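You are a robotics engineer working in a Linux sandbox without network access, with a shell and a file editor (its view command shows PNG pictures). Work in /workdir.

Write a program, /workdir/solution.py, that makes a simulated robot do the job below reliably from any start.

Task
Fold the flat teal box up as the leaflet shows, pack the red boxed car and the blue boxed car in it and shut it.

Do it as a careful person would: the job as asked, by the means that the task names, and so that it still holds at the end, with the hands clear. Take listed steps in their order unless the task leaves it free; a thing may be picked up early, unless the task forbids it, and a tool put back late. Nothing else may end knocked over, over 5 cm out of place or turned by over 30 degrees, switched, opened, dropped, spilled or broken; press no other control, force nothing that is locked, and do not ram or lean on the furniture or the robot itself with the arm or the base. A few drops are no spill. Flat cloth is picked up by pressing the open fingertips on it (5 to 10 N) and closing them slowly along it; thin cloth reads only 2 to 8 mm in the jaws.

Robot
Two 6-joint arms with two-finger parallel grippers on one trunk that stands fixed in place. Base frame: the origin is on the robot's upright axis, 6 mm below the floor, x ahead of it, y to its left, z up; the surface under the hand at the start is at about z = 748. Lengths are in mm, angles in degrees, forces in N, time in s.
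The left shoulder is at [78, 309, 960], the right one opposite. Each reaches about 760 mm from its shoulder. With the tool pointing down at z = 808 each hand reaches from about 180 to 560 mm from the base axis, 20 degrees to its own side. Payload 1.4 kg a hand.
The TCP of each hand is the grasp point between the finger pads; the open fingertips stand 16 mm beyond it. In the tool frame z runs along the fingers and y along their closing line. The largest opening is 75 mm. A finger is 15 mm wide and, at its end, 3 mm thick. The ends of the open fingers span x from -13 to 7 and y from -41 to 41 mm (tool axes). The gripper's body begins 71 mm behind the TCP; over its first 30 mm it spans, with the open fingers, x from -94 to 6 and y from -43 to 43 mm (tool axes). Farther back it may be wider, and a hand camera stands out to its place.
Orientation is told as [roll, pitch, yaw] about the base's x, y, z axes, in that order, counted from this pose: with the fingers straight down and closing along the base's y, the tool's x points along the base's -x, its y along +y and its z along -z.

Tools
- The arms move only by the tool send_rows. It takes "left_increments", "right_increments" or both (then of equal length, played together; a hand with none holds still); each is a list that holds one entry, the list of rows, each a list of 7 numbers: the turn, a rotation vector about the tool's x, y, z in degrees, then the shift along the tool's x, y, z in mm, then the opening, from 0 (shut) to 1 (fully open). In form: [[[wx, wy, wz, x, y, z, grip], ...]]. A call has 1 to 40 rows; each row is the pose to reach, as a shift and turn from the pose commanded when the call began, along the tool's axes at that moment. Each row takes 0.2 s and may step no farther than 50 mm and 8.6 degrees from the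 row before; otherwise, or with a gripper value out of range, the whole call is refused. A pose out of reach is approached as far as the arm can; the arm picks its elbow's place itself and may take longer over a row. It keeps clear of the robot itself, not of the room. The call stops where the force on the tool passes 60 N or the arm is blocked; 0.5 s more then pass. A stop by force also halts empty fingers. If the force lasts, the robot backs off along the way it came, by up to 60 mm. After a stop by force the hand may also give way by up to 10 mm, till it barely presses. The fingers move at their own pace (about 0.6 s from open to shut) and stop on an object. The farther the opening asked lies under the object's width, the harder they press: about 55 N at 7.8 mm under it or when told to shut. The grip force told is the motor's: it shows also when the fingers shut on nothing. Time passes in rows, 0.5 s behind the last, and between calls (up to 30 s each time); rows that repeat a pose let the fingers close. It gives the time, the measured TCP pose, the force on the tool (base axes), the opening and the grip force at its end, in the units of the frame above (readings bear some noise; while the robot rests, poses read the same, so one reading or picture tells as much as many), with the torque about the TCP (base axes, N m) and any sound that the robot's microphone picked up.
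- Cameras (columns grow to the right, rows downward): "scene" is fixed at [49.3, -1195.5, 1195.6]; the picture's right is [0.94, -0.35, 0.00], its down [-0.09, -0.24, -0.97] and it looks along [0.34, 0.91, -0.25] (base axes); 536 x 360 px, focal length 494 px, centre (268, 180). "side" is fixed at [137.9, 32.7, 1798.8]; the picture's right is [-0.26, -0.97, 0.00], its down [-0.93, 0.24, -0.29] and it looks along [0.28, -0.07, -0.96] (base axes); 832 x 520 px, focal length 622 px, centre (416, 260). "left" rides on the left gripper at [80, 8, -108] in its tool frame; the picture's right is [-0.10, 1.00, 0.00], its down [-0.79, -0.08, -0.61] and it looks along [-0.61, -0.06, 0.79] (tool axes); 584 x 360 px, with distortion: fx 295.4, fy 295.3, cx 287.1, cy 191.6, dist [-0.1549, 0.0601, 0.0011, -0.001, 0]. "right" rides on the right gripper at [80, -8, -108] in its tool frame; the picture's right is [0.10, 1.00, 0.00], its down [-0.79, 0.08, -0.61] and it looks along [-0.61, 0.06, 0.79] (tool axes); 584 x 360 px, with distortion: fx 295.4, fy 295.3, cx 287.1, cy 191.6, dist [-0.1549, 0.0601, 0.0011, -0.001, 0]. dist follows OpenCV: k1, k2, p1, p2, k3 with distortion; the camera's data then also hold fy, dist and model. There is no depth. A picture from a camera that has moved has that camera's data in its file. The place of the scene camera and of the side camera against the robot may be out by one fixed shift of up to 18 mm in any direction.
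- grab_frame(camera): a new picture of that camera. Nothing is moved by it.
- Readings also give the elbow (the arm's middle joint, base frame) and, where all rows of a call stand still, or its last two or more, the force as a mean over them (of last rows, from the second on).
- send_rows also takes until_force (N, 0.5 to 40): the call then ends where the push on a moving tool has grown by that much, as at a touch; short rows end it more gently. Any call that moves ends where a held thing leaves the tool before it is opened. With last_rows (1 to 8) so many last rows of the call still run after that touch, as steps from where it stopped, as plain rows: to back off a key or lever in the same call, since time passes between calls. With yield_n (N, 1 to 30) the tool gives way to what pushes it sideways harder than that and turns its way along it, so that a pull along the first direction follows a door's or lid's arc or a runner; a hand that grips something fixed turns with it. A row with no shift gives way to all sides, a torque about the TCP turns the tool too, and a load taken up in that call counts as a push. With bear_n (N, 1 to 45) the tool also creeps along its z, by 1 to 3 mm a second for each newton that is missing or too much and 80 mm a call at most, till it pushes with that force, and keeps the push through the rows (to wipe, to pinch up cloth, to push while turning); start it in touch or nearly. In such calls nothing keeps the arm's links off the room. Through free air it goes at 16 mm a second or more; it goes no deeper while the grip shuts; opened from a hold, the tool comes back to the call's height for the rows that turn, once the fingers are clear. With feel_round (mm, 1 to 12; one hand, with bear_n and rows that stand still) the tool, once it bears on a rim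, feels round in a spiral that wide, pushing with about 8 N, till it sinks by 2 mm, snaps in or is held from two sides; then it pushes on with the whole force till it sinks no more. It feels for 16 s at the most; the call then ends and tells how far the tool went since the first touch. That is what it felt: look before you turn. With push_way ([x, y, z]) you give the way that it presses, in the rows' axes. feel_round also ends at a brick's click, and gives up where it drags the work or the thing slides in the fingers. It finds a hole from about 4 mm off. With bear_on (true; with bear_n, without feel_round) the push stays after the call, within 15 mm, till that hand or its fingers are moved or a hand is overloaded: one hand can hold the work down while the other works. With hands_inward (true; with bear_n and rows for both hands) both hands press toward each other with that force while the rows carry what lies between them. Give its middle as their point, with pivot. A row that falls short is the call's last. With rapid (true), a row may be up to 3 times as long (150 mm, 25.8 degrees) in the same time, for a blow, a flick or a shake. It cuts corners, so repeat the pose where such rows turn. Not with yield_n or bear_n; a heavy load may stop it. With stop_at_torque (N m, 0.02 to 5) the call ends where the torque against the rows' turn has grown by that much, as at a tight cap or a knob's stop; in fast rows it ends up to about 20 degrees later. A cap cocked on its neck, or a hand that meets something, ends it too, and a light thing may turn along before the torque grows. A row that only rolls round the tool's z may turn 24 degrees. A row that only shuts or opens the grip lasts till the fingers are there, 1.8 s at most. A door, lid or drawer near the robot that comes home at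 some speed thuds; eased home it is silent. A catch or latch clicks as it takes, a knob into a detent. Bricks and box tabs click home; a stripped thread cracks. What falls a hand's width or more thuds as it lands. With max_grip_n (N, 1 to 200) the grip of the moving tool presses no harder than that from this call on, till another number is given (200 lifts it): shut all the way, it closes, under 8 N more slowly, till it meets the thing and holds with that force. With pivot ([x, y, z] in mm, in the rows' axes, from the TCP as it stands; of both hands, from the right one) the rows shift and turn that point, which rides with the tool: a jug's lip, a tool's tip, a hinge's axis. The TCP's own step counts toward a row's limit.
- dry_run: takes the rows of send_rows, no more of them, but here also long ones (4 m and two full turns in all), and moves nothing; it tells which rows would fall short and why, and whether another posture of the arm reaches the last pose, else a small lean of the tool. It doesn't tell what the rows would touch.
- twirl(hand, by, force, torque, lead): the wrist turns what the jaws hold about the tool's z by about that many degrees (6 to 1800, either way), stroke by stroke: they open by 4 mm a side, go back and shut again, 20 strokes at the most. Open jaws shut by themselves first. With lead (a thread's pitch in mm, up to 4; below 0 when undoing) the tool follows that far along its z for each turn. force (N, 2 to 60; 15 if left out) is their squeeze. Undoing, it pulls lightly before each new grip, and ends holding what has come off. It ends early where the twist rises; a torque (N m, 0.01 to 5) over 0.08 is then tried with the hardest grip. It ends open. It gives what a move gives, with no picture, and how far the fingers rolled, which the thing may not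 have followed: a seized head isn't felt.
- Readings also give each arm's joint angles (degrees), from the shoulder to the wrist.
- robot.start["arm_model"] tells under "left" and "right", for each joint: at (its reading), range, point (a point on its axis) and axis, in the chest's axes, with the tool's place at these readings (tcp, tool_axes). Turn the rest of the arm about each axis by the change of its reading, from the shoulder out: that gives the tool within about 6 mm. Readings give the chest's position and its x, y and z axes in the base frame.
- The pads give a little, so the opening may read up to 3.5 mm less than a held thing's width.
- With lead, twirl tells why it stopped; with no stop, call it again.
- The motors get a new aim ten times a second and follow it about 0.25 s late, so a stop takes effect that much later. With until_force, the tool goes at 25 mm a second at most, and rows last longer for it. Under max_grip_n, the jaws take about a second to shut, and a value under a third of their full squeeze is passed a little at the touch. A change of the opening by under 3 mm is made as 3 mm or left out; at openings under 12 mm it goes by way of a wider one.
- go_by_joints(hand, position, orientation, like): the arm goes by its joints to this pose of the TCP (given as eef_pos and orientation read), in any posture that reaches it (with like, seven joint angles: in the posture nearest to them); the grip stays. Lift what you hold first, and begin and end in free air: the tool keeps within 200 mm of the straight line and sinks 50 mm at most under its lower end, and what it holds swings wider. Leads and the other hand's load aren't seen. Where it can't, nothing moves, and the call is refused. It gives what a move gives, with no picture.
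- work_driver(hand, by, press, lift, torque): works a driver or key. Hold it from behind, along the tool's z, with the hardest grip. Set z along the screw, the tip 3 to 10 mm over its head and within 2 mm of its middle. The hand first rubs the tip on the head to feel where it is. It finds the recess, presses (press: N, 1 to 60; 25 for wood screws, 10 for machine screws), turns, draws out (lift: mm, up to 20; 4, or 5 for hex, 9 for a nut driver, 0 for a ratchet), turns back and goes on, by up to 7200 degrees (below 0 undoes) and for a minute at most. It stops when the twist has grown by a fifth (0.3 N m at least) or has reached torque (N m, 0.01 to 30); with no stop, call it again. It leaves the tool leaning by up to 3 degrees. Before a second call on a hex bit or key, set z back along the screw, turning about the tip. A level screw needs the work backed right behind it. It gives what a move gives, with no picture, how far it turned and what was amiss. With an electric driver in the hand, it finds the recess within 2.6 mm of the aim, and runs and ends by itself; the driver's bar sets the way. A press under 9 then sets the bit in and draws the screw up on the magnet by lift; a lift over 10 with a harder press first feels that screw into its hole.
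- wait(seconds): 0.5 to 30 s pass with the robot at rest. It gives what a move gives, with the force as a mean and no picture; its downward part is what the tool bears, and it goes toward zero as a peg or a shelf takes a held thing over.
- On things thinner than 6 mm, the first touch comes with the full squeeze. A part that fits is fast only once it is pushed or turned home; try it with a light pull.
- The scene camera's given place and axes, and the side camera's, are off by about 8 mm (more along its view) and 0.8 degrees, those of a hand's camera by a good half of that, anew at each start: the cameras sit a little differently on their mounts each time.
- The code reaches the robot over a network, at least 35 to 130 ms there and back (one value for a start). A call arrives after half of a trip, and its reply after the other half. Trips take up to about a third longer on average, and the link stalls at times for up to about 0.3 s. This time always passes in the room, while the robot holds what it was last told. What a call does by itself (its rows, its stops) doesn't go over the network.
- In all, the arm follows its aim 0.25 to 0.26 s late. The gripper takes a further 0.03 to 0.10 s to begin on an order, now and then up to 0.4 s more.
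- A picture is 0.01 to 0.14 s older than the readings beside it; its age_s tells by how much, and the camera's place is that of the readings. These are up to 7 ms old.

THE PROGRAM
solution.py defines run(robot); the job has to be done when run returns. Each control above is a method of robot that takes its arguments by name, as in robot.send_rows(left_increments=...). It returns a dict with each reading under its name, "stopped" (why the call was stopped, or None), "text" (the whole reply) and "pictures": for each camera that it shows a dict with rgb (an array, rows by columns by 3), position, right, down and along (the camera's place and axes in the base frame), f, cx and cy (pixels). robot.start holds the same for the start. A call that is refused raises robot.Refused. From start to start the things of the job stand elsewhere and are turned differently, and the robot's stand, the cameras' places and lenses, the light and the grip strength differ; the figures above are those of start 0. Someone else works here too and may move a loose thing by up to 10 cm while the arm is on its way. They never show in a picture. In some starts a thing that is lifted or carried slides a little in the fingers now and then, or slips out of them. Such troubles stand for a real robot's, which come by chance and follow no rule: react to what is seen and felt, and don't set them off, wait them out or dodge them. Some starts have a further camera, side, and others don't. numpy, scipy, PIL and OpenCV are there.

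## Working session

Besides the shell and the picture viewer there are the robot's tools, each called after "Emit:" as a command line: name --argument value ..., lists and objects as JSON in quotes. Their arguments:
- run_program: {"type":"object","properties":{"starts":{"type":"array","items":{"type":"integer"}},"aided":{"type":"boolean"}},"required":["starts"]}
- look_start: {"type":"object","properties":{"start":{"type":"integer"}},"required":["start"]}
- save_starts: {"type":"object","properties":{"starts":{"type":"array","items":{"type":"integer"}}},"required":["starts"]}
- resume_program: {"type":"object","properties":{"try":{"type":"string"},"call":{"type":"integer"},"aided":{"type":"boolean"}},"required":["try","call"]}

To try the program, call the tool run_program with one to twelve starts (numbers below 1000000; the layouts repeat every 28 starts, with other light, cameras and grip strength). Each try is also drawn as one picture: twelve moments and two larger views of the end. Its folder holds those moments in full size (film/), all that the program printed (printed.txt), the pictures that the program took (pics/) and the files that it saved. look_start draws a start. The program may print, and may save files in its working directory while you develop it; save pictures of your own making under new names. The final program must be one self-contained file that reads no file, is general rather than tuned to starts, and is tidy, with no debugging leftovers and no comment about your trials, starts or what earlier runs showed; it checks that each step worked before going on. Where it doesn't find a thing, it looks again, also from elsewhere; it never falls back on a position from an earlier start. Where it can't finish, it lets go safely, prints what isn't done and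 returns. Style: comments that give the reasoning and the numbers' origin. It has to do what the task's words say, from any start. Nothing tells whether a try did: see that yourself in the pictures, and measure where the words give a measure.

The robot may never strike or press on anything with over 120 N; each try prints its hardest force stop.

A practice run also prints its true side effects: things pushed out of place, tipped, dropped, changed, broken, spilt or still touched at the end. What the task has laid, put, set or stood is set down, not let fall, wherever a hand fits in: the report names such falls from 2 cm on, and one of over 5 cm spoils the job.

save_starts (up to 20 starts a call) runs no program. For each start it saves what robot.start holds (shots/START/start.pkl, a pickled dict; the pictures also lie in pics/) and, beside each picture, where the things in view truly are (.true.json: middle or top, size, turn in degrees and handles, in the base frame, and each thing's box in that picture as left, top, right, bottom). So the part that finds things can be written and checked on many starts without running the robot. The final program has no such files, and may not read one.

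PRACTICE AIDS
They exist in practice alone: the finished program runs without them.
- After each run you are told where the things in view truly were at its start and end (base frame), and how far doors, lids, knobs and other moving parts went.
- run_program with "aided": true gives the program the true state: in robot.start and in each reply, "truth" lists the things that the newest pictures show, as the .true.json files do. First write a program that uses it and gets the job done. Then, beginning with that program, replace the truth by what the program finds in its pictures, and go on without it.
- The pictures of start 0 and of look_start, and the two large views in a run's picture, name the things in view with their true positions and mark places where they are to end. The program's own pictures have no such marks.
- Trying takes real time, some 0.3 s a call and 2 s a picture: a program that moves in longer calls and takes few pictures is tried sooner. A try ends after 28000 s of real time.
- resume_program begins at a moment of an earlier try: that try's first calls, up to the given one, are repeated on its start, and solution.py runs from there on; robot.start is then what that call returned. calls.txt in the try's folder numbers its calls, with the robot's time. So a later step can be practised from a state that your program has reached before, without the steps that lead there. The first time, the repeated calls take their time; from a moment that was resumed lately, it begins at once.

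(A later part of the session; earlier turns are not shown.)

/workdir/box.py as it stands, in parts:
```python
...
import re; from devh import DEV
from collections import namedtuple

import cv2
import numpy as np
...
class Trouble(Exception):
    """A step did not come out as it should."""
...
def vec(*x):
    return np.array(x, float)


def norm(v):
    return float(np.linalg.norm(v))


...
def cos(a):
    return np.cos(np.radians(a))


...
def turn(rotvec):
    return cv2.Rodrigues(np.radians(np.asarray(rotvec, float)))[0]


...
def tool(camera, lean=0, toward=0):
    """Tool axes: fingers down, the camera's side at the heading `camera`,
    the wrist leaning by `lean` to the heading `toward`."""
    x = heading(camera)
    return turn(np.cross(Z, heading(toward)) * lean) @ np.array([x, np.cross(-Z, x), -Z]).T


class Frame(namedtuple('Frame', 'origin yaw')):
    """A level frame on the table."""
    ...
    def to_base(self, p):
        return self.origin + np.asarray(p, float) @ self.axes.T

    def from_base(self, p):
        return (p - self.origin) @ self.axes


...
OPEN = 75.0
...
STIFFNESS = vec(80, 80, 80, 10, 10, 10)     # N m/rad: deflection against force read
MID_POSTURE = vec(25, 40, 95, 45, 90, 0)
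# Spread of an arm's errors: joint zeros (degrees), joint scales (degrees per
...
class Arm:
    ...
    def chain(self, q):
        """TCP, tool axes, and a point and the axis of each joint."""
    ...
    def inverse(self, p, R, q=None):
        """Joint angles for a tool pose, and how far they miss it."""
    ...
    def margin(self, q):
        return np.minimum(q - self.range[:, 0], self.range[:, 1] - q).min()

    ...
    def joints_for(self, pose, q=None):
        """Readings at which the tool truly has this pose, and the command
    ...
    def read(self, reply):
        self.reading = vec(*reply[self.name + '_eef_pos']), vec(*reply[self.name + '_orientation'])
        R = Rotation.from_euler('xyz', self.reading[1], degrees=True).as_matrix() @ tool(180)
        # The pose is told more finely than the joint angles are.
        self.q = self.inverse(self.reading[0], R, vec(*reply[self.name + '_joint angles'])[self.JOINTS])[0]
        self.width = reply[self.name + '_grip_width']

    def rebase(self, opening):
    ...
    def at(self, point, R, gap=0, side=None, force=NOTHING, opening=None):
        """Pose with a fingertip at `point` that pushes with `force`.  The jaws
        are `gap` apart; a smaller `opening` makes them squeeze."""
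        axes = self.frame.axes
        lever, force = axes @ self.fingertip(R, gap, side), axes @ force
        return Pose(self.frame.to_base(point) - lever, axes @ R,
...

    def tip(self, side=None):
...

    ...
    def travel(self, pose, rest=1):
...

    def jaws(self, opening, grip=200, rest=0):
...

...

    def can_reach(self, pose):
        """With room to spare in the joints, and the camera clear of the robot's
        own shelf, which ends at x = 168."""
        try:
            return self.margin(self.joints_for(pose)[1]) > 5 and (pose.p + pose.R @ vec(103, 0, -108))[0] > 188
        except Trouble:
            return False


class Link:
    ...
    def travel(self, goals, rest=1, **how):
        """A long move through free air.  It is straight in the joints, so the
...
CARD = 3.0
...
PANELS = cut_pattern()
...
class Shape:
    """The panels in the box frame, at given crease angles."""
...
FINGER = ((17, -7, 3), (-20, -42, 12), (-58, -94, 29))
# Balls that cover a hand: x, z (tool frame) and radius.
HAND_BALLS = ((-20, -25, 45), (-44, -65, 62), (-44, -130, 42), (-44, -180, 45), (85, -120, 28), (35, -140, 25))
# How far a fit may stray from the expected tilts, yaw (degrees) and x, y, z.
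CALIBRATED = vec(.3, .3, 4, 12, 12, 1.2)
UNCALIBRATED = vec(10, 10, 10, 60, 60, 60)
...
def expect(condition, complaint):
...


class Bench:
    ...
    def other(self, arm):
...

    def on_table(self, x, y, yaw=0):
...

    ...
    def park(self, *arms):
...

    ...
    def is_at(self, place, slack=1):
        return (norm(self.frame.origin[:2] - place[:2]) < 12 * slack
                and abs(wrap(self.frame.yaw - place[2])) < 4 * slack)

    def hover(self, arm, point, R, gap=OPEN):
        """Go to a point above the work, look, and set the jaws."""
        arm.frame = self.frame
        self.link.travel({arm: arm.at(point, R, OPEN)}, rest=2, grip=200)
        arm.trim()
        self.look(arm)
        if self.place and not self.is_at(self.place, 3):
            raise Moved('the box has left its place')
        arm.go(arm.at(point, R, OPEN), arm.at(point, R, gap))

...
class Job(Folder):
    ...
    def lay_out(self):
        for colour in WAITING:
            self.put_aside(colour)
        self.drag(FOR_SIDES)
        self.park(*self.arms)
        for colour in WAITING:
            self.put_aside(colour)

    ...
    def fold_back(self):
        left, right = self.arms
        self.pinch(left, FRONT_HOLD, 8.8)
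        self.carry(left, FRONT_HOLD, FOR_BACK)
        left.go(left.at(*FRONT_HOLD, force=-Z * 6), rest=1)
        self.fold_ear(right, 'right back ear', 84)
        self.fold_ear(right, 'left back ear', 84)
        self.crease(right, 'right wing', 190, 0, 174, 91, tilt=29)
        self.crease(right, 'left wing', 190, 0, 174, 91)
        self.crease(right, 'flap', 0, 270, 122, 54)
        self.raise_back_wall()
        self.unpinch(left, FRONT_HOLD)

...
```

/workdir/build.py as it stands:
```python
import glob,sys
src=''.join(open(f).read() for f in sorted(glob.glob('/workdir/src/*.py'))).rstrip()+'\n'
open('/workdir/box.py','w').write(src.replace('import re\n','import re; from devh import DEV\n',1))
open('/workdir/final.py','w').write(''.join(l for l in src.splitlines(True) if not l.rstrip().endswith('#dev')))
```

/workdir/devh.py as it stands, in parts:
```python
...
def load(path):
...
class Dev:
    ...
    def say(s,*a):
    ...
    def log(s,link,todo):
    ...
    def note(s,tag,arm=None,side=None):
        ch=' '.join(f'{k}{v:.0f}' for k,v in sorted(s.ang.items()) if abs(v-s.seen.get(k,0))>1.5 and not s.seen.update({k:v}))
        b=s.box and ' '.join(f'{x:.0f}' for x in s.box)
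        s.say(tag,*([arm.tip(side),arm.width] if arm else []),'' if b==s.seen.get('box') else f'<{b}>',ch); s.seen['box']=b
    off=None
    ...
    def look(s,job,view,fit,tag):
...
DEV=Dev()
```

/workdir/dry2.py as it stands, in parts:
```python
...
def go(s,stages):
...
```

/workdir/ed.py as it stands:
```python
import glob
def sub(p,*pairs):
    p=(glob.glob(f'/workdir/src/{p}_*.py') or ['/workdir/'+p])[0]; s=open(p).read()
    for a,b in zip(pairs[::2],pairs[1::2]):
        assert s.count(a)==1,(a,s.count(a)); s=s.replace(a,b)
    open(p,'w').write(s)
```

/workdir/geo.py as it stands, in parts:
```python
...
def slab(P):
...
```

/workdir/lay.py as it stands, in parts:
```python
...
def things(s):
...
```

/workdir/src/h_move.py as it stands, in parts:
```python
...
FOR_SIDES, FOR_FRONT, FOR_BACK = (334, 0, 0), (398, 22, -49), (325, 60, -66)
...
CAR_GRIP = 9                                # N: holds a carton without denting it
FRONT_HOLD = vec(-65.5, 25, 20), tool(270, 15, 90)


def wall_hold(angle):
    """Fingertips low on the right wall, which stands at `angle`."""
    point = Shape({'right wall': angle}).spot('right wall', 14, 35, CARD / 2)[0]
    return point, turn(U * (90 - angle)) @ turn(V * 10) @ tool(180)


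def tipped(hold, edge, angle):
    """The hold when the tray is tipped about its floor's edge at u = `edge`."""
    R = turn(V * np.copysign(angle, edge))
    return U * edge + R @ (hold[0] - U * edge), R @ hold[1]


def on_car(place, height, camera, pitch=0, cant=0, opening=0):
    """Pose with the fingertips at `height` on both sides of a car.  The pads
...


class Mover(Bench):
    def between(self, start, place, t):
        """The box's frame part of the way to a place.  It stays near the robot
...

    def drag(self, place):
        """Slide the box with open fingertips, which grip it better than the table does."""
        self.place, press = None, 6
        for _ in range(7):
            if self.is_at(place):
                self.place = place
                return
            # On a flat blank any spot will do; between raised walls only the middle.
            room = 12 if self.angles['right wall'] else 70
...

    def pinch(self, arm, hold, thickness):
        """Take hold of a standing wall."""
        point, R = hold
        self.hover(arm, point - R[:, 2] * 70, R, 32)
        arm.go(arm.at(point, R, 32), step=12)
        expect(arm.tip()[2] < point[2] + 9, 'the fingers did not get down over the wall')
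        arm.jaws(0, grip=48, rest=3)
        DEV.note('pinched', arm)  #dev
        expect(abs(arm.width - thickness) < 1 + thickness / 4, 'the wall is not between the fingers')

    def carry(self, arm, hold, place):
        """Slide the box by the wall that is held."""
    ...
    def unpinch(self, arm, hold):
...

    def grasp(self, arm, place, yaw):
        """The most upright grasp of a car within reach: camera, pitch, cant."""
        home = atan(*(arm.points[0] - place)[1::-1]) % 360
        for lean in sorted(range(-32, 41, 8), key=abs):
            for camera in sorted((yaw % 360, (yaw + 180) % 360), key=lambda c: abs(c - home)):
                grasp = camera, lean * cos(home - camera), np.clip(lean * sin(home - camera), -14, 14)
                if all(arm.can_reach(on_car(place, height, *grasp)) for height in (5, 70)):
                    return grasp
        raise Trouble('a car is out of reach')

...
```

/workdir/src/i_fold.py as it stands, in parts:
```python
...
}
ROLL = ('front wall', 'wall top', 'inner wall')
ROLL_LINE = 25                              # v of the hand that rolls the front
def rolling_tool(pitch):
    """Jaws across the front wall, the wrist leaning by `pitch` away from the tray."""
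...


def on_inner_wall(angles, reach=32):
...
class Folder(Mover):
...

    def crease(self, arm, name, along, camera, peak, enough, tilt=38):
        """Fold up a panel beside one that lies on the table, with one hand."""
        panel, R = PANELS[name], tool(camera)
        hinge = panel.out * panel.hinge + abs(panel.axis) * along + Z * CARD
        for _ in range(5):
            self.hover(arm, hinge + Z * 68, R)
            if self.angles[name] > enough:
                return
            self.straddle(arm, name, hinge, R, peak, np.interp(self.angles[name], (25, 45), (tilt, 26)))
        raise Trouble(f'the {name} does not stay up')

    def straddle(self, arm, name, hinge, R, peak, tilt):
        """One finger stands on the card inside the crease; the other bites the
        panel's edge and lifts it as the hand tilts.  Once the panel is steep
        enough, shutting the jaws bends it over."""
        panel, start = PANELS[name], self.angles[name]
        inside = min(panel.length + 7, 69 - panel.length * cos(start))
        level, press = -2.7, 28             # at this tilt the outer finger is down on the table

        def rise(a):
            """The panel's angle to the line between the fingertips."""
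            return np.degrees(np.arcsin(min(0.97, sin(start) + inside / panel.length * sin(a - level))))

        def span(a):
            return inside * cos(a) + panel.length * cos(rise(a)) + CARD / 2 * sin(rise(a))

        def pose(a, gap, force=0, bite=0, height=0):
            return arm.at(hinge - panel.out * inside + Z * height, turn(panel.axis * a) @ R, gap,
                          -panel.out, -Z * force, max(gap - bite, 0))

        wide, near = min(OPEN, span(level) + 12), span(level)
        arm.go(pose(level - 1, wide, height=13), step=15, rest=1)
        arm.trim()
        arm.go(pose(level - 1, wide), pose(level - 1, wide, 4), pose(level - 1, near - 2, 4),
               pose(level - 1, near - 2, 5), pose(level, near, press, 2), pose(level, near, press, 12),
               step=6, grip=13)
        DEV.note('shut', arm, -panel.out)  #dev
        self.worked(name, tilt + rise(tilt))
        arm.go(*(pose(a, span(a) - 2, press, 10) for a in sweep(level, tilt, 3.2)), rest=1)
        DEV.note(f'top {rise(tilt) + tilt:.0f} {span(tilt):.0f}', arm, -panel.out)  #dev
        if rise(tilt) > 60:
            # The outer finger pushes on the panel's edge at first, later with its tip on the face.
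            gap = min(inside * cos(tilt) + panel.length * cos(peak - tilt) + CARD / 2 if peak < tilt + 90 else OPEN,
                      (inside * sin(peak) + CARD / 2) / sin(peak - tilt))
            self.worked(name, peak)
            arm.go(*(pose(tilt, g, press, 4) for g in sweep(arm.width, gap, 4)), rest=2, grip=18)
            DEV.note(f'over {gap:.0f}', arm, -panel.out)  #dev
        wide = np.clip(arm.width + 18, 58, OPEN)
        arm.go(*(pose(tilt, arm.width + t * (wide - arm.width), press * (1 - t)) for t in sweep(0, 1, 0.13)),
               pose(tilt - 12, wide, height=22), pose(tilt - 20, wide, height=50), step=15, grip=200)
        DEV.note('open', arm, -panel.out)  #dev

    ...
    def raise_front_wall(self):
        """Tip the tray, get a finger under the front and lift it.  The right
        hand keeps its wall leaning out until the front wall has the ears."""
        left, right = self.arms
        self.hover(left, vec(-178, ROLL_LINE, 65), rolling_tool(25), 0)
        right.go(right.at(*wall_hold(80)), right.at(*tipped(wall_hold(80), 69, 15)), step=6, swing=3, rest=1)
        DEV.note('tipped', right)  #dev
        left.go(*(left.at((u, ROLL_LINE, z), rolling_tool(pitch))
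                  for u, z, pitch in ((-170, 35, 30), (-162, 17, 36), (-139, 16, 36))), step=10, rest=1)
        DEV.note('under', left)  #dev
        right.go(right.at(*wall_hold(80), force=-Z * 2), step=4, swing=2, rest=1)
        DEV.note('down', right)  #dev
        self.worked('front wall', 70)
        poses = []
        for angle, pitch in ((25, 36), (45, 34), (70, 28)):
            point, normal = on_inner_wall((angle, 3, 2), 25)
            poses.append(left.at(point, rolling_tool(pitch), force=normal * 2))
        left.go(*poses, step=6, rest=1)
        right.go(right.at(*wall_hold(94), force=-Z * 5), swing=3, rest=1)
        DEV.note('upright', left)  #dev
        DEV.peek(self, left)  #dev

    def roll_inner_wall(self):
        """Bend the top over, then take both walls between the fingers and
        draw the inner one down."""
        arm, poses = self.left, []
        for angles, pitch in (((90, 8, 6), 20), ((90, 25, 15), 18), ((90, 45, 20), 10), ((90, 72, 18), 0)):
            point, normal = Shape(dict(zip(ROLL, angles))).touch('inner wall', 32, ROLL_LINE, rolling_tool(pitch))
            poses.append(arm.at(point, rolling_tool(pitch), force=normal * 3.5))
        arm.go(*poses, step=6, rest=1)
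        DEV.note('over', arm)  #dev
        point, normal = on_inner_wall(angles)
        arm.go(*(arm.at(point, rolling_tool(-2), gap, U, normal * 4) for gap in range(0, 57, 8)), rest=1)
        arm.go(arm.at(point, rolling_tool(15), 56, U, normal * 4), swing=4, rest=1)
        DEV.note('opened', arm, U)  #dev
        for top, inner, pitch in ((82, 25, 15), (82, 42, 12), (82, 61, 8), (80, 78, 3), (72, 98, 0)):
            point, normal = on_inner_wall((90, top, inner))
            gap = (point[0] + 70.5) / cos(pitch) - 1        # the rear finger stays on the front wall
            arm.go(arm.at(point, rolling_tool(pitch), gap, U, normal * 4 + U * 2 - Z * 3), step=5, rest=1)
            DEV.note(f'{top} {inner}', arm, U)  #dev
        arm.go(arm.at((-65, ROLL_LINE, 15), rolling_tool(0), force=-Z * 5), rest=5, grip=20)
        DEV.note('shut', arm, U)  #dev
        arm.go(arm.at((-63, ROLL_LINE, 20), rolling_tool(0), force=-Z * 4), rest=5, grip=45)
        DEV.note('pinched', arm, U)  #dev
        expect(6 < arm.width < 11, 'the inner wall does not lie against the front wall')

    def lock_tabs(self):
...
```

```bash
cd /workdir && cat geo.py | head -60; cat > t13.py <<'E'
import pickle
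from box import *
class R: start=pickle.load(open('shots/6/start.pkl','rb'))
j=Job(R); print(j.left.range.T)
for place in ((398,22,-49),(398,22,-40),(380,22,-35)):
  j.left.frame=j.on_table(*place)
  for (u,z,p) in ((-178,65,25),(-139,16,36),(-95,73,28),(-27,55,0),(-50,45,15),(-60,5,0)):
    for lean in (18,):
        pose=j.left.at((u,40,z),turn(V*-p)@tool(90,lean,90)); q,m=j.left.inverse(pose.p,pose.R); print(place,u,z,p,q.round(),round(m))
E
python t13.py
```

```text
from core import *
from scipy.spatial import cKDTree
ST=pickle.load(open('/workdir/shots/6/start.pkl','rb')); KK={h:Kin(ST,h) for h in('left','right')}
def tool(z,x):
    z=np.array(z,float); z/=np.linalg.norm(z); x=np.array(x,float); x-=z*(x@z); x/=np.linalg.norm(x); return np.array([x,np.cross(z,x),z]).T
def grid(*r,s=6): return np.stack(np.meshgrid(*[np.linspace(a,b,max(2,int((b-a)/s)+1)) for a,b in r]),-1).reshape(-1,3)
def cloud(h,w):
    sg=1 if h=='left' else -1; F=[]
    for z in np.arange(16,-62,-4.):
        x0=np.interp(-z,[-16,0,20,35,52],[-5,-20,-40,-55,-94]); t=np.interp(-z,[-16,0,20,40,55],[2.2,5,11,19,27])
        for x in np.linspace(x0,6,max(2,int((6-x0)/6))):
            for s in(-1,1): F+=[(x,s*(w/2+.5),z),(x,s*min(w/2+.5+t,max(45,w/2+8)),z)]
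    body=grid((-94,6),(-45,45),(-85,-62),s=10)
    cyl=[(-44.5+29*np.cos(a),29*np.sin(a),z) for a in np.linspace(0,6.28,16) for z in range(-200,-84,10)]
    cam=np.r_[grid((73,103),(8*sg-12,8*sg+12),(-135,-105),s=10),np.linspace((-15,0,-150),(80,8*sg,-130),12)]
    return np.array(F),np.r_[body,cyl,cam]
SPH=np.array([v for v in grid((-1,1),(-1,1),(-1,1),s=1) if v.any()]); SPH/=np.linalg.norm(SPH,axis=1)[:,None]
def arm(h,q,w):
    p,R,P,A=KK[h].fk(q,True); f,b=cloud(h,w)
    return f@R.T+p,np.concatenate([b@R.T+p]+[c+SPH*r for c,r in[(P[4],36),(P[4]+A[4]*32*np.sign(A[4]@(P[4]-P[3])),33),(P[3],40)]+[(P[3]+(P[2]-P[3])*t,32) for t in(.2,.4,.6,.8,1)]])
def slab(P):
    d=np.c_[P[:,0]-168,np.abs(P[:,1])-440,np.abs(P[:,2]-876)-17]; return (np.linalg.norm(np.maximum(d,0),axis=1)+np.minimum(d.max(1),0)).min()
def ik(h,p,R,q0=None):
    best=None
    for q in ([q0] if q0 is not None else [])+[np.array([np.degrees(np.arctan2(p[1]-KK[h].pt[0][1],p[0]-60)),30,90,40,90,r]) for r in(-70,70)]:
        q,e,m=KK[h].ik(p,R,q); q[5]=(q[5]+180)%360-180; m=np.minimum(q-KK[h].rng[:,0],KK[h].rng[:,1]-q).min()
        if e>1: m=-99
        if best is None or m>best[1]: best=(q,m)
        if m>0: break
    return best
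def chk(h,c,yaw,tip,R,w=0,zt=738,q0=None):
    B=rv([0,0,yaw]); Rw=B@R; p=np.array([*c,zt])+B@np.array(tip,float)-Rw@TIP
    q,m=ik(h,p,Rw,q0)
    return q,m,slab(np.concatenate(arm(h,q,w)))
def room(P,z):
    """clearance to the zones where other things stand in some layout"""
    def d(*a): a=np.array(a); return (np.linalg.norm(np.maximum(a,0),axis=0)+np.minimum(a.max(0),0)).min()
    x,y,h=P[:,0],P[:,1],P[:,2]-z
    return min(d(315-x,328-y,h-173),d(445+.6*h-x,300-abs(y),h-265),d(265-y,h-28),d(y+225,h-28),d(608+.55*h-x,h-265))
[[-148.  -88.    2.  -88.    2. -118.]
 [ 173.  118.  175.   88.  178.  118.]]
(398, 22, -49) -178 65 25 [  13.    1.  147.   22.   61. -128.] 0
(398, 22, -49) -139 16 36 [  14.   18.  154.  -12.   55. -124.] 0
(398, 22, -49) -95 73 28 [  22.   11.  135.   17.   61. -117.] 0
(398, 22, -49) -27 55 0 [  32.   43.   84.   59.   73. -108.] 0
(398, 22, -49) -50 45 15 [  28.   29.  112.   32.   68. -112.] 0
(398, 22, -49) -60 5 0 [  30.   42.   98.   46.   73. -110.] 0
(398, 22, -40) -178 65 25 [  22.   -7.  156.   13.   65. -108.] 0
(398, 22, -40) -139 16 36 [  23.   16.  162.  -28.   63. -106.] 0
(398, 22, -40) -95 73 28 [  27.    7.  141.    8.   66. -103.] 0
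(398, 22, -40) -27 55 0 [ 32.  40.  89.  54.  72. -99.] 0
(398, 22, -40) -50 45 15 [  30.   26.  117.   25.   70. -100.] 0
(398, 22, -40) -60 5 0 [ 31.  40. 103.  41.  72. -99.] 0
(380, 22, -35) -178 65 25 [ 31. -15. 162.   9.  71. -93.] 0
(380, 22, -35) -139 16 36 [ 32.  14. 169. -38.  70. -93.] 0
(380, 22, -35) -95 73 28 [ 33.   2. 147.   3.  71. -92.] 0
(380, 22, -35) -27 55 0 [ 34.  35.  96.  49.  72. -92.] 0
(380, 22, -35) -50 45 15 [ 33.  22. 124.  20.  72. -92.] 0
(380, 22, -35) -60 5 0 [ 33.  36. 110.  35.  72. -92.] 0
```

```bash
cd /workdir && cat lay.py | head -30; cat > t13.py <<'E'
import pickle,lay,geo,itertools
from box import *
class R: pass
for s in range(28):
    R.start=pickle.load(open(f'shots/{s}/start.pkl','rb')); j=Job(R); j.frame,cars,O=lay.things(s); out=[]
    for name,arm,cam in itertools.product(('right wall','left wall'),j.arms,(180,0)):
        P=PANELS[name]; arm.frame=j.frame
        for lean,along in ((0,0),(0,-40),(0,40),(10,-40),(-10,40),(20,-40),(-20,40)):
            Rr=tool(cam,lean,180); pt=P.out*(P.hinge-25)+U*along+Z*3
            ps=[arm.at(pt+P.out*25+Z*68,Rr,75),arm.at(pt,turn(P.axis*-4)@Rr,75,-P.out),arm.at(pt,turn(P.axis*-3)@Rr,69,-P.out,-Z*44),arm.at(pt,turn(P.axis*38)@Rr,55,-P.out,-Z*28)]
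            try: qs=[arm.joints_for(p) for p in ps]
            except Trouble: continue
            el=min(q[2] for qq in qs for q in qq); m=min(arm.margin(q) for qq in qs for q in qq); sh=min(geo.slab(np.concatenate(geo.arm(arm.name,q,60))) for qq in qs for q in qq)
            if el>40 and m>5: out.append(f'{name[0].upper()}{arm.name[0]}{cam}:{lean},{along} e{el:.0f}'+(f' SH{sh:.0f}' if sh<15 else '')); break
    print(s,j.frame.origin[:2].round(),round(j.frame.yaw),' | '.join(out))
E
python t13.py
```

```text
import json,glob,numpy as np,cv2
from box import *
def things(s):
    th={}
    for f in glob.glob(f'/workdir/shots/{s}/pics/*.true.json'):
        for t in json.load(open(f))['things']: th[(t['name'],tuple(t.get('centre',t.get('top'))))]=t
    T=list(th.values()); b=[t for t in T if t['name']=='flat teal box'][0]
    return Frame(vec(*b['centre']),wrap(b['yaw']+90)),sorted([t for t in T if t['name']=='boxed car'],key=lambda t:-t['centre'][1]),[t for t in T if not t['name'].startswith(('flat teal box','boxed car')) or 'leaflet' in t['name']]
def px(p): p=np.asarray(p,float); return np.stack([600-p[...,1],780-p[...,0]],-1).astype(np.int32)
def rect(t):
    c=vec(*t.get('centre',t.get('top'))); s=t.get('size',[10,10,10]); return Frame(c,t.get('yaw',0)).to_base([(a*s[0]/2,b*s[1]/2,0) for a,b in((1,1),(1,-1),(-1,-1),(-1,1))])
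def blank(im,f,ang,col):
    sh=Shape(ang)
    for p,R,t in zip(PANELS.values(),sh.R,sh.t): cv2.polylines(im,[px(f.to_base(p.corners@R.T+t))],True,col,1)
def canvas():
    im=np.full((680,1200,3),255,np.uint8)
    for x in range(100,800,100): cv2.line(im,(0,780-x),(1200,780-x),(220,)*3); cv2.putText(im,str(x),(0,780-x),0,.4,0)
    for y in range(-500,600,100): cv2.line(im,(600-y,0),(600-y,680),(220,)*3); cv2.putText(im,str(y),(600-y,12),0,.4,0)
    return im
if __name__=='__main__':
    im=canvas()
    for s in range(28):
        f,c,o=things(s)
        for t in o:
            h=t.get('size',[0,0,0])[2]; cv2.polylines(im,[px(rect(t))],True,(0,140,255) if h>45 else (90,)*3,1)
            p=vec(*t.get('centre',t.get('top')))
            if abs(p[1])<330 and p[0]<600: cv2.putText(im,str(s),px(p).tolist(),0,.4,(0,0,0)); print(s,t['name'],p,t.get('size'),t.get('yaw'))
        cv2.polylines(im,[px(rect(c[0]))],True,(170,170,255),1); cv2.polylines(im,[px(rect(c[1]))],True,(255,190,170),1)
    w={'left wall':85,'right wall':70,'left front ear':-35,'left back ear':-35,'right front ear':78}
    blank(im,Frame(vec(335,0,0),0),{},(0,160,0)); blank(im,Frame(vec(388,36,0),-54),w,(160,160,0)); blank(im,Frame(vec(305,70,0),-68),{**w,'front wall':90,'wall top':90,'inner wall':90,'left front ear':90},(160,0,160))
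0 [366. -64.] 28 Rr180:0,0 e80 | Lr180:0,0 e76
1 [365.  24.] -16 Rl180:0,0 e54 | Rr0:20,-40 e75 SH-16 | Ll180:0,0 e61 | Lr180:20,-40 e45 | Lr0:0,-40 e44
2 [280.  84.] 16 Rl180:0,0 e90 SH3 | Rl0:0,0 e102 SH-9 | Rr180:10,-40 e65 SH-14 | Ll180:0,0 e98 SH-15 | Ll0:0,-40 e112 SH-17 | Lr180:10,-40 e56 SH-17
3 [362.  52.] 17 Rl180:0,0 e53 | Rl0:0,-40 e79 | Rr180:10,-40 e64 | Ll180:0,-40 e74 | Ll0:20,-40 e100 SH-17 | Lr180:10,-40 e56 SH3
4 [339.  36.] 29 Rl180:0,0 e56 | Rl0:0,0 e67 | Rr180:0,0 e48 | Ll180:0,-40 e74 SH-12 | Ll0:0,0 e79 SH4 | Lr180:0,-40 e62 SH-5
5 [419. -65.] -15 Rl180:20,-40 e49 | Rr180:10,-40 e69 SH10 | Ll180:20,-40 e60 | Lr180:0,-40 e44 | Lr0:20,-40 e85
6 [438. -33.] 7 Rr180:0,-40 e48 | Lr180:10,-40 e61
7 [393. -36.] -36 Rl180:0,-40 e53 | Ll180:0,-40 e58 | Lr180:20,-40 e44 | Lr0:0,0 e40
8 [438.  54.] 16 Rl180:10,-40 e45 | Rl0:20,-40 e76 | Rr180:20,-40 e62 | Ll180:10,-40 e57 | Lr180:20,-40 e51
9 [420.  21.] 15 Rl180:20,-40 e52 | Rl0:10,-40 e61 | Rr180:10,-40 e60 | Ll180:20,-40 e63 | Lr180:10,-40 e51
10 [437.  51.] 21 Rl180:20,-40 e52 | Rl0:10,-40 e61 | Rr180:10,-40 e44 | Ll180:20,-40 e64 | Lr180:20,-40 e61
11 [431.  50.] 13 Rl180:10,-40 e50 | Rr180:20,-40 e62 | Ll180:10,-40 e61 | Lr180:20,-40 e51
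12 [339. -14.] -33 Rl180:0,0 e56 | Rr0:20,-40 e74 SH-17 | Ll180:0,0 e62 | Lr180:0,0 e46 | Lr0:0,0 e56
13 [307. -11.] 25 Rl180:0,0 e48 | Rl0:0,0 e58 | Rr180:0,0 e76 | Ll0:10,-40 e75 SH-17 | Lr180:0,0 e71 SH2
14 [494. -13.] -76 
15 [441. 126.] 8 Rl180:0,0 e43 | Ll180:0,0 e53
16 [316. -48.] -14 Rl180:0,-40 e49 SH-16 | Rr180:0,0 e79 | Rr0:10,-40 e102 SH-17 | Ll180:0,-40 e60 SH4 | Lr180:0,0 e70 | Lr0:0,0 e85
17 [339. -50.] 6 Rl180:20,-40 e50 SH0 | Rl0:0,-40 e49 | Rr180:0,0 e75 | Ll180:20,-40 e62 SH-9 | Ll0:20,-40 e80 SH-16 | Lr180:0,0 e68
18 [418.  56.] 0 Rl180:0,-40 e53 | Rr180:20,-40 e43 | Ll180:0,-40 e62
19 [308.  77.] 4 Rl180:0,0 e83 | Rl0:10,-40 e111 SH-17 | Rr180:20,-40 e66 SH-8 | Ll180:0,0 e89 SH10 | Lr180:20,-40 e55 SH-8 | Lr0:10,-40 e63 SH-16
20 [401. -14.] -8 Rl180:10,-40 e54 | Rr180:10,-40 e61 | Ll180:10,-40 e62 | Lr180:10,-40 e50 | Lr0:20,-40 e79 SH3
21 [359.  41.] 33 Rl180:0,0 e48 | Rl0:0,0 e61 | Rr180:0,-40 e63 | Ll180:20,-40 e74 SH-4 | Ll0:10,-40 e78 SH-14 | Lr180:0,-40 e58 SH14
22 [336. -84.] 3 Rl0:10,-40 e41 SH-7 | Rr180:0,0 e85 | Lr180:0,0 e79
23 [390.  33.] 30 Rl180:10,-40 e45 | Rl0:0,0 e45 | Rr180:0,-40 e55 | Ll0:20,-40 e75 SH-7 | Lr180:0,-40 e49
24 [347. -73.] -17 Rl180:10,-40 e48 SH-11 | Rr180:0,0 e76 | Rr0:20,-40 e108 SH-16 | Ll180:10,-40 e58 | Lr180:0,0 e67 | Lr0:0,-40 e89 SH14
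25 [298.  83.] -12 Rl180:0,0 e91 SH8 | Ll180:0,0 e96
26 [357. -22.] 28 Rr180:0,0 e69 | Lr180:0,0 e64
27 [352.  36.] -19 Rl180:0,0 e65 | Ll180:0,0 e71 | Lr0:10,-40 e41 SH3
```

```bash
cd /workdir && python - <<'E'
from devh import *
for s,ns in ((6,(49,58,67)),(0,(32,41)),(15,(32,41)),(14,None)):
    L={l['n']:l for l in load(f'runs/054_start{s}/log.pkl')}
    T=open(f'runs/054_start{s}/dev.txt').read().split('\n')
    print(s,[t for t in T if 'anchor' in t])
    for t in [t for t in T if 'dragged' in t][:3]:
        n=int(t.split()[0]); h=[h for h in('left','right') if len(L[n-2][h]['path'])][0]
        print('  ',t,h,'spot',L[n-3][h]['tip'],'lag',L[n-2][h]['tip']-L[n-3][h]['tip'],'F',L[n-2][h]['F'])
E
```

```text
6 ['19 26s anchor [16.9 -4.3 -2.7] -0.7']
   55 103s dragged [350.  -5.   0.] <360 -6 737 6 0>  right spot [ 7.9 19.4  1.5] lag [3.7 0.7 1.2] F [-0.3, -2.7, 5.0]
   64 119s dragged [334.   0.   0.] <330 -2 737 4 0>  left spot [39.7  2.4  0.7] lag [ 5.3 -5.3  1.6] F [2.9, -0.9, 4.7]
   73 134s dragged [334.   0.   0.] <328 -2 737 4 0>  right spot [48.5  2.8  1.4] lag [ 5.7 -1.2  0.5] F [5.5, -0.3, 7.5]
0 ['19 25s anchor [-11.5  -4.9  -0.2] -0.9']
   38 69s dragged [334.   0.  -0.] <355 -27 748 22 0>  right spot [50.3 22.8  1.5] lag [-7.1 -9.4 -0.5] F [-8.6, -10.1, 6.3]
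   47 86s dragged [334.   0.   0.] <348 -12 748 21 0>  left spot [47.9  5.6  1.4] lag [ 4.9 -5.3  0.3] F [1.6, -3.1, 2.6]
   56 102s dragged [334.   0.   0.] <349 -12 748 21 0>  right spot [47.6 -1.2  0.9] lag [-5.2 -9.7  0.1] F [1.7, -0.1, 8.1]
15 ['19 25s anchor [-11.6   7.3   0.4] 0.6']
   38 73s dragged [365.  44.  -0.] <385 59 743 2 0>  left spot [ -4.8 -69.2   1.3] lag [-5.6  3.   1.7] F [-0.3, 3.2, 6.2]
   47 90s dragged [334.   0.   0.] <346 4 743 2 0>  right spot [ 37.4 -35.9   0. ] lag [-6.1  0.   0.6] F [2.4, 3.6, 5.9]
14 ['19 26s anchor [-8.7  0.5  1.7] -0.2']
   48 95s dragged [376.  -3. -36.] <413 -11 741 -54 0>  right spot [-17.4 -11.7   1.6] lag [-2.1  2.3  0.6] F [1.3, 1.3, 5.8]
   57 109s dragged [334.   0. -14.] <360 -2 741 -48 0>  right spot [23.9 21.4  1.9] lag [2.3 6.5 1.2] F [0.8, -2.0, 7.0]
   66 128s dragged [334.   0.  -8.] <357 3 741 -46 0>  left spot [39.6 20.9  0.9] lag [ 1.4 -0.5 -0.5] F [2.0, -3.7, 5.0]
```

```bash
cd /workdir && python - <<'E'
from ed import sub
import re
sub('d',"""# Balls that cover a hand: x, z (tool frame) and radius.
HAND_BALLS = ((-20, -25, 45), (-44, -65, 62), (-44, -130, 42), (-44, -180, 45), (85, -120, 28), (35, -140, 25))
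""","")
sub('b',"""MID_POSTURE =""","""# Balls that cover a hand: x, z (tool frame) and radius.
HAND_BALLS = ((-20, -25, 45), (-44, -65, 62), (-44, -130, 42), (-44, -180, 45), (85, -120, 28), (35, -140, 25))
SHELF_EDGE = vec(168, 893)                  # x and z of the robot's own shelf under its shoulders
MID_POSTURE =""",
'''    def can_reach(self, pose):
        """With room to spare in the joints, and the camera clear of the robot's
        own shelf, which ends at x = 168."""
        try:
            return self.margin(self.joints_for(pose)[1]) > 5 and (pose.p + pose.R @ vec(103, 0, -108))[0] > 188
        except Trouble:
            return False
''','''    def can_reach(self, *poses, elbow=5):
        """With room to spare in the joints, the elbow bent, and the hand clear of the shelf."""
        def fine(q):
            p, R = self.chain(q)[:2]
            return self.margin(q) > 5 and q[2] > elbow and all(
                norm(np.maximum((p + R @ vec(x, 0, z))[::2] - SHELF_EDGE, 0)) > radius + 8
                for x, z, radius in HAND_BALLS)

        try:
            return all(fine(q) for pose in poses for q in self.joints_for(pose))
        except Trouble:
            return False
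''',
"""        self.width = reply[self.name + '_grip_width']
""","""        self.width, self.squeeze = reply[self.name + '_grip_width'], reply[self.name + '_finger_force']
""")
s=open('src/h_move.py').read()
a=s.index('    def drag(self'); b=s.index('    def pinch(self')
s=s[:a]+'''    def drag(self, x, y):
        """Slide the flat blank with fingertips, which grip it just better than the table does."""
        shift = (x, y) - self.frame.origin[:2]
        way = np.r_[shift * 110 / max(110, norm(shift)), 0] @ self.frame.axes
        spot = (self.frame.from_base(self.on_table(385, 0).origin) - way / 2).clip(-60, 60) + Z * CARD
        arm = self.left if self.frame.to_base(spot + way / 2)[1] > 0 else self.right
        camera = 130 * arm.sign - self.frame.yaw
        R, press = tool(camera, 10, camera), -Z * 8
        self.hover(arm, spot + Z * 85, R)
        arm.go(arm.at(spot + Z * 8, R, OPEN), step=15)
        arm.go(arm.at(spot, R, OPEN), arm.at(spot, R, OPEN, force=press),
               arm.at(spot + way, R, OPEN, force=press + 3 * way / max(norm(way), 10)), step=7, rest=1)
        self.frame = Frame(self.frame.to_base(0.85 * way), self.frame.yaw)
        arm.go(arm.at(spot + way, R, OPEN), arm.at(spot + way + Z * 100, R, OPEN), rest=1)
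        self.look(arm)
        DEV.note('dragged')  #dev
        self.park(arm)

'''+s[b:]
a=s.index('def wall_hold'); b=s.index('def tipped')
s=s[:a]+'''def wall_hold(angle, name='right wall', along=35, lean=10, camera=180):
    """Fingertips low on a side wall that stands at `angle`."""
    point = Shape({name: angle}).spot(name, 14, along, CARD / 2)[0]
    return point, turn(PANELS[name].axis * (angle - 90)) @ tool(camera, lean)


'''+s[b:]
open('src/h_move.py','w').write(s)
sub('h','''    def grasp(self, arm''','''    def wall_holds(self, place):
        """Holds by which an arm gets the box to a place or part of the way, the best first."""
        walls = [name for name in SIDE_WALLS if self.angles[name] > 48]
        for t, lean, along, name, camera, arm in product((1, 0.75, 0.5, 0.25), (0, 12, -12, 22, -22), (0, 35, -35),
                                                         walls, (180, 0), self.arms):
            point, R = hold = wall_hold(self.angles[name], name, along, lean, camera)
            poses = []
            for part in (0, t / 2, t):
                arm.frame = self.between(self.frame, place, part)
                poses += [arm.at(point, R), arm.at(point - R[:, 2] * 70, R)]
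            if arm.can_reach(*poses, elbow=40):
                yield arm, hold, (*arm.frame.origin[:2], arm.frame.yaw)

    def bring(self, place):
        """Move the box to a place by one of its side walls."""
        for _ in range(5):
            if self.is_at(place):
                self.place = place
                return
            self.place = None
            self.park(*self.arms)
            arm, hold, goal = next(self.wall_holds(place), (None,) * 3)
            expect(arm, 'no wall is within reach')
            DEV.say('bring', arm.name, hold[0], np.round(goal))  #dev
            self.pinch(arm, hold, 2.2)
            self.carry(arm, hold, goal)
            self.unpinch(arm, hold)
            arm.jaws(OPEN, rest=2)
            self.look(arm)
            self.park(arm)
        raise Trouble('the box does not get to its place')

    def grasp(self, arm''',
"if all(arm.can_reach(on_car(place, height, *grasp)) for height in (5, 70)):","if arm.can_reach(on_car(place, 5, *grasp), on_car(place, 70, *grasp)):",
"FRONT_HOLD =","SIDE_WALLS = 'right wall', 'left wall'\nFRONT_HOLD =")
sub('a',"from collections import namedtuple\n","from collections import namedtuple\nfrom itertools import product\n")
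s=open('src/i_fold.py').read()
a=s.index('    def crease(self'); b=s.index('    def straddle(self')
s=s[:a]+'''    def stance(self, name, leans):
        """The most upright way for a hand to straddle a side wall's crease, if any."""
        panel, arms = PANELS[name], self.arms if name == 'right wall' else self.arms[::-1]
        for lean, along, camera, arm in product(leans, (0, -20, 20, -40, 40), (180, 0), arms):
            arm.frame, R = self.frame, tool(camera, lean)
            spot = panel.out * (panel.hinge - 25) + U * along + Z * CARD
            if arm.can_reach(arm.at(spot + panel.out * 25 + Z * 68, R), elbow=46, *(
                    arm.at(spot, turn(panel.axis * tilt) @ R, 65, -panel.out, -Z * force)
                    for tilt, force in ((-4, 0), (0, PRESS[0]), (12, PRESS[0]), (38, PRESS[1])))):
                return arm, name, along, R

    def crease(self, arm, name, along, R, peak, enough, tilt=38):
        """One stroke that folds up a panel beside one that lies on the table.
        Returns True instead if the panel already stands high enough."""
        panel = PANELS[name]
        hinge = panel.out * panel.hinge + abs(panel.axis) * along + Z * CARD
        self.hover(arm, hinge + Z * 68, R)
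        if self.angles[name] > enough:
            return True
        self.straddle(arm, name, hinge, R, peak, np.interp(self.angles[name], (25, 45), (tilt, 26)))
        return False

    def raise_side_wall(self, name):
        busy = None
        for _ in range(7):
            stance = self.stance(name, (0, -10, 10, -20, 20))
            expect(stance, f'the {name} is out of reach')
            DEV.say('stance', stance[0].name, stance[1:3], stance[3][:, 0], stance[3][:, 2])  #dev
            if stance[0] is not busy:
                busy = stance[0]
                self.park(self.other(busy))
            if self.crease(*stance, 135, 58):
                return self.park(busy)
        raise Trouble(f'the {name} does not stay up')

'''+s[b:]
open('src/i_fold.py','w').write(s)
sub('i',"ROLL = (","""# N that pin the card while a panel is still flat, and once it is up.  Fingers
# grip card with about a third of their push, and lifting a flat panel takes 4 N.
PRESS = 44, 28
ROLL = (""",
"        level, press = -2.7, 28             # at this","        level = -2.7                        # at this",
"""        def pose(a, gap, force=0, bite=0, height=0):""","""        def press(a):
            return np.interp(rise(a), (12, 25), PRESS) if a < 15 else np.interp(a, (15, 30), (press(14), PRESS[1]))

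        def pose(a, gap, force=0, bite=0, height=0):""",
"""        arm.go(pose(level - 1, wide), pose(level - 1, wide, 4), pose(level - 1, near - 2, 4),
               pose(level - 1, near - 2, 5), pose(level, near, press, 2), pose(level, near, press, 12),
               step=6, grip=13)
""","""        arm.go(pose(level - 1, wide), pose(level - 1, wide, 4), pose(level, wide, 20),
               pose(level, near, press(level)), pose(level, near, press(level), 12),
               step=6, rest=3, grip=0.44 * press(level))
""",
"pose(a, span(a) - 2, press, 10)","pose(a, span(a) - 2, press(a), 10)",
"pose(tilt, g, press, 4)","pose(tilt, g, press(tilt), 4)",
"press * (1 - t))","press(tilt) * (1 - t))",
"""        for top, inner, pitch in ((82, 25, 15), (82, 42, 12), (82, 61, 8), (80, 78, 3), (72, 98, 0)):
            point, normal = on_inner_wall((90, top, inner))
            gap = (point[0] + 70.5) / cos(pitch) - 1        # the rear finger stays on the front wall
            arm.go(arm.at(point, rolling_tool(pitch), gap, U, normal * 4 + U * 2 - Z * 3), step=5, rest=1)
            DEV.note(f'{top} {inner}', arm, U)  #dev
        arm.go(arm.at((-65, ROLL_LINE, 15), rolling_tool(0), force=-Z * 5), rest=5, grip=20)
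        DEV.note('shut', arm, U)  #dev
        arm.go(arm.at((-63, ROLL_LINE, 20), rolling_tool(0), force=-Z * 4), rest=5, grip=45)
        DEV.note('pinched', arm, U)  #dev
        expect(6 < arm.width < 11, 'the inner wall does not lie against the front wall')
""","""        for top, inner, pitch in ((82, 25, 15), (82, 42, 8), (82, 61, -4)):
            point, normal = on_inner_wall((90, top, inner))
            gap = (point[0] + 70.5) / cos(pitch) - 1        # the rear finger stays on the front wall
            arm.go(arm.at(point, rolling_tool(pitch), gap, U, normal * 4 + U * 3 - Z * 2), step=5, rest=1)
            DEV.note(f'{top} {inner}', arm, U)  #dev
        # The tabs are longer than the wall is high and wedge against the floor.
        # Rocking the hand back while it squeezes lifts the inner wall over that.
        for _ in range(4):
            arm.go(arm.at((gap / 2 - 71, ROLL_LINE, 21), rolling_tool(-10), gap, force=-Z * 4), swing=3, rest=1)
            DEV.note('forward', arm, U)  #dev
            arm.go(*(arm.at((-65, ROLL_LINE, 21), rolling_tool(pitch), force=U * 2 - Z * 4) for pitch in (-10, 4, 0)),
                   step=4, swing=2, rest=2)
            DEV.note('pinched', arm, U)  #dev
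            gap = arm.width + 5
            if arm.width < 10:
                break
        expect(6 < arm.width < 11, 'the inner wall does not lie against the front wall')
""")
sub('j',"""        self.drag(FOR_SIDES)
        self.park(*self.arms)
        for colour""","""        # A side wall is the handle by which the box is moved, so one is raised where the blank lies.
        for _ in range(5):
            walls = [name for name in SIDE_WALLS if self.stance(name, (0, -10, 10))]
            if max(map(self.angles.get, SIDE_WALLS)) > 48:
                break
            if walls:
                self.raise_side_wall(max(walls, key=self.angles.get))
            else:
                self.drag(360, 0)
        self.bring(FOR_SIDES)
        for colour""",
"""        left, right = self.arms
        self.crease(left, 'right wall', 0, 180, 135, 60)
        self.park(left)
        self.crease(right, 'left wall', 0, 180, 135, 55)
        right.travel(right.at((0, -100, 100), tool(180, 22, -90), OPEN), rest=0)
""","""        for name in SIDE_WALLS:
            self.bring(FOR_SIDES)
            if self.angles[name] < 55:
                self.raise_side_wall(name)
        self.bring(FOR_SIDES)
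""",
"""        self.crease(right, 'right wing', 190, 0, 174, 91, tilt=29)
        self.crease(right, 'left wing', 190, 0, 174, 91)
        self.crease(right, 'flap', 0, 270, 122, 54)
""","""        for name, *how in (('right wing', 190, tool(0), 174, 91, 29), ('left wing', 190, tool(0), 174, 91),
                           ('flap', 0, tool(270), 122, 54)):
            expect(any(self.crease(right, name, *how) for _ in range(7)), f'the {name} does not stay up')
""")
sub('g',"< 12 * slack","< 16 * slack","< 4 * slack","< 5 * slack","self.is_at(self.place, 3)","self.is_at(self.place, 2.5)")
sub('devh.py',"[arm.tip(side),arm.width]","[arm.tip(side),arm.width,f'g{arm.squeeze:.0f}']")
E
python build.py && time python dry2.py && time python dry2.py all
```

```text
6 fold_front:1599 roll_inner_wall:1422 l 15/16 tip[-30.  25.  49.] hands-5
6 fold_front:1599 roll_inner_wall:1425 l 4/8 tip[-47.  25.  50.] hands-4
6 fold_front:1599 roll_inner_wall:1431 l 1/2 tip[-56.  25.  23.] hands-7
6 fold_front:1599 roll_inner_wall:1436 l 0/2 tip[-56.  25.  22.] hands-6
6 fold_front:1599 roll_inner_wall:1438 l 0/12 tip[-59.  25.  21.] hands-7
6 fold_front:1600 lock_tabs:1451 r 3/4 tip[-61. -58.  76.] hands-4
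6 fold_front:1600 lock_tabs:1452 r 0/9 tip[-61. -58.  70.] hands-2
6 fold_front:1600 lock_tabs:1461 r 17/18 tip[-61. -58.  86.] hands-7
6 shut:1539 lower_lid:1518 r 4/7 tip[93. -0. 94.] box flap-9
6 shut:1539 lower_lid:1523 r 3/4 tip[72. -0. 70.] box lid-9
6 shut:1539 lower_lid:1526 r 5/6 tip[51. -0. 47.] box lid-9
6 shut:1539 lower_lid:1532 r 0/1 tip[47. -0. 51.] box flap-9
6 shut:1544 r 2/3 tip[45. -0. 47.] box lid-9
6 shut:1550 r 1/2 tip[43. -0. 40.] box lid-9
6 shut:1554 r 2/3 tip[49. -0. 32.] box lid-9
6 shut:1556 r 8/21 tip[70. -0. 72.] box lid-9
rows,calls,pictures [2165, 252, 42] time 584.2
25 park:904 l 0/10 tip[-19. 217. 271.] q[ 0.  7. 87. 84. 89. -2.] joint-0
real	0m15.748s
user	0m15.849s
sys	0m0.056s

real	1m25.459s
user	1m24.898s
sys	0m0.084s
```

```bash
cd /workdir && cp w_all.py solution.py
```

```text
(no output)
```

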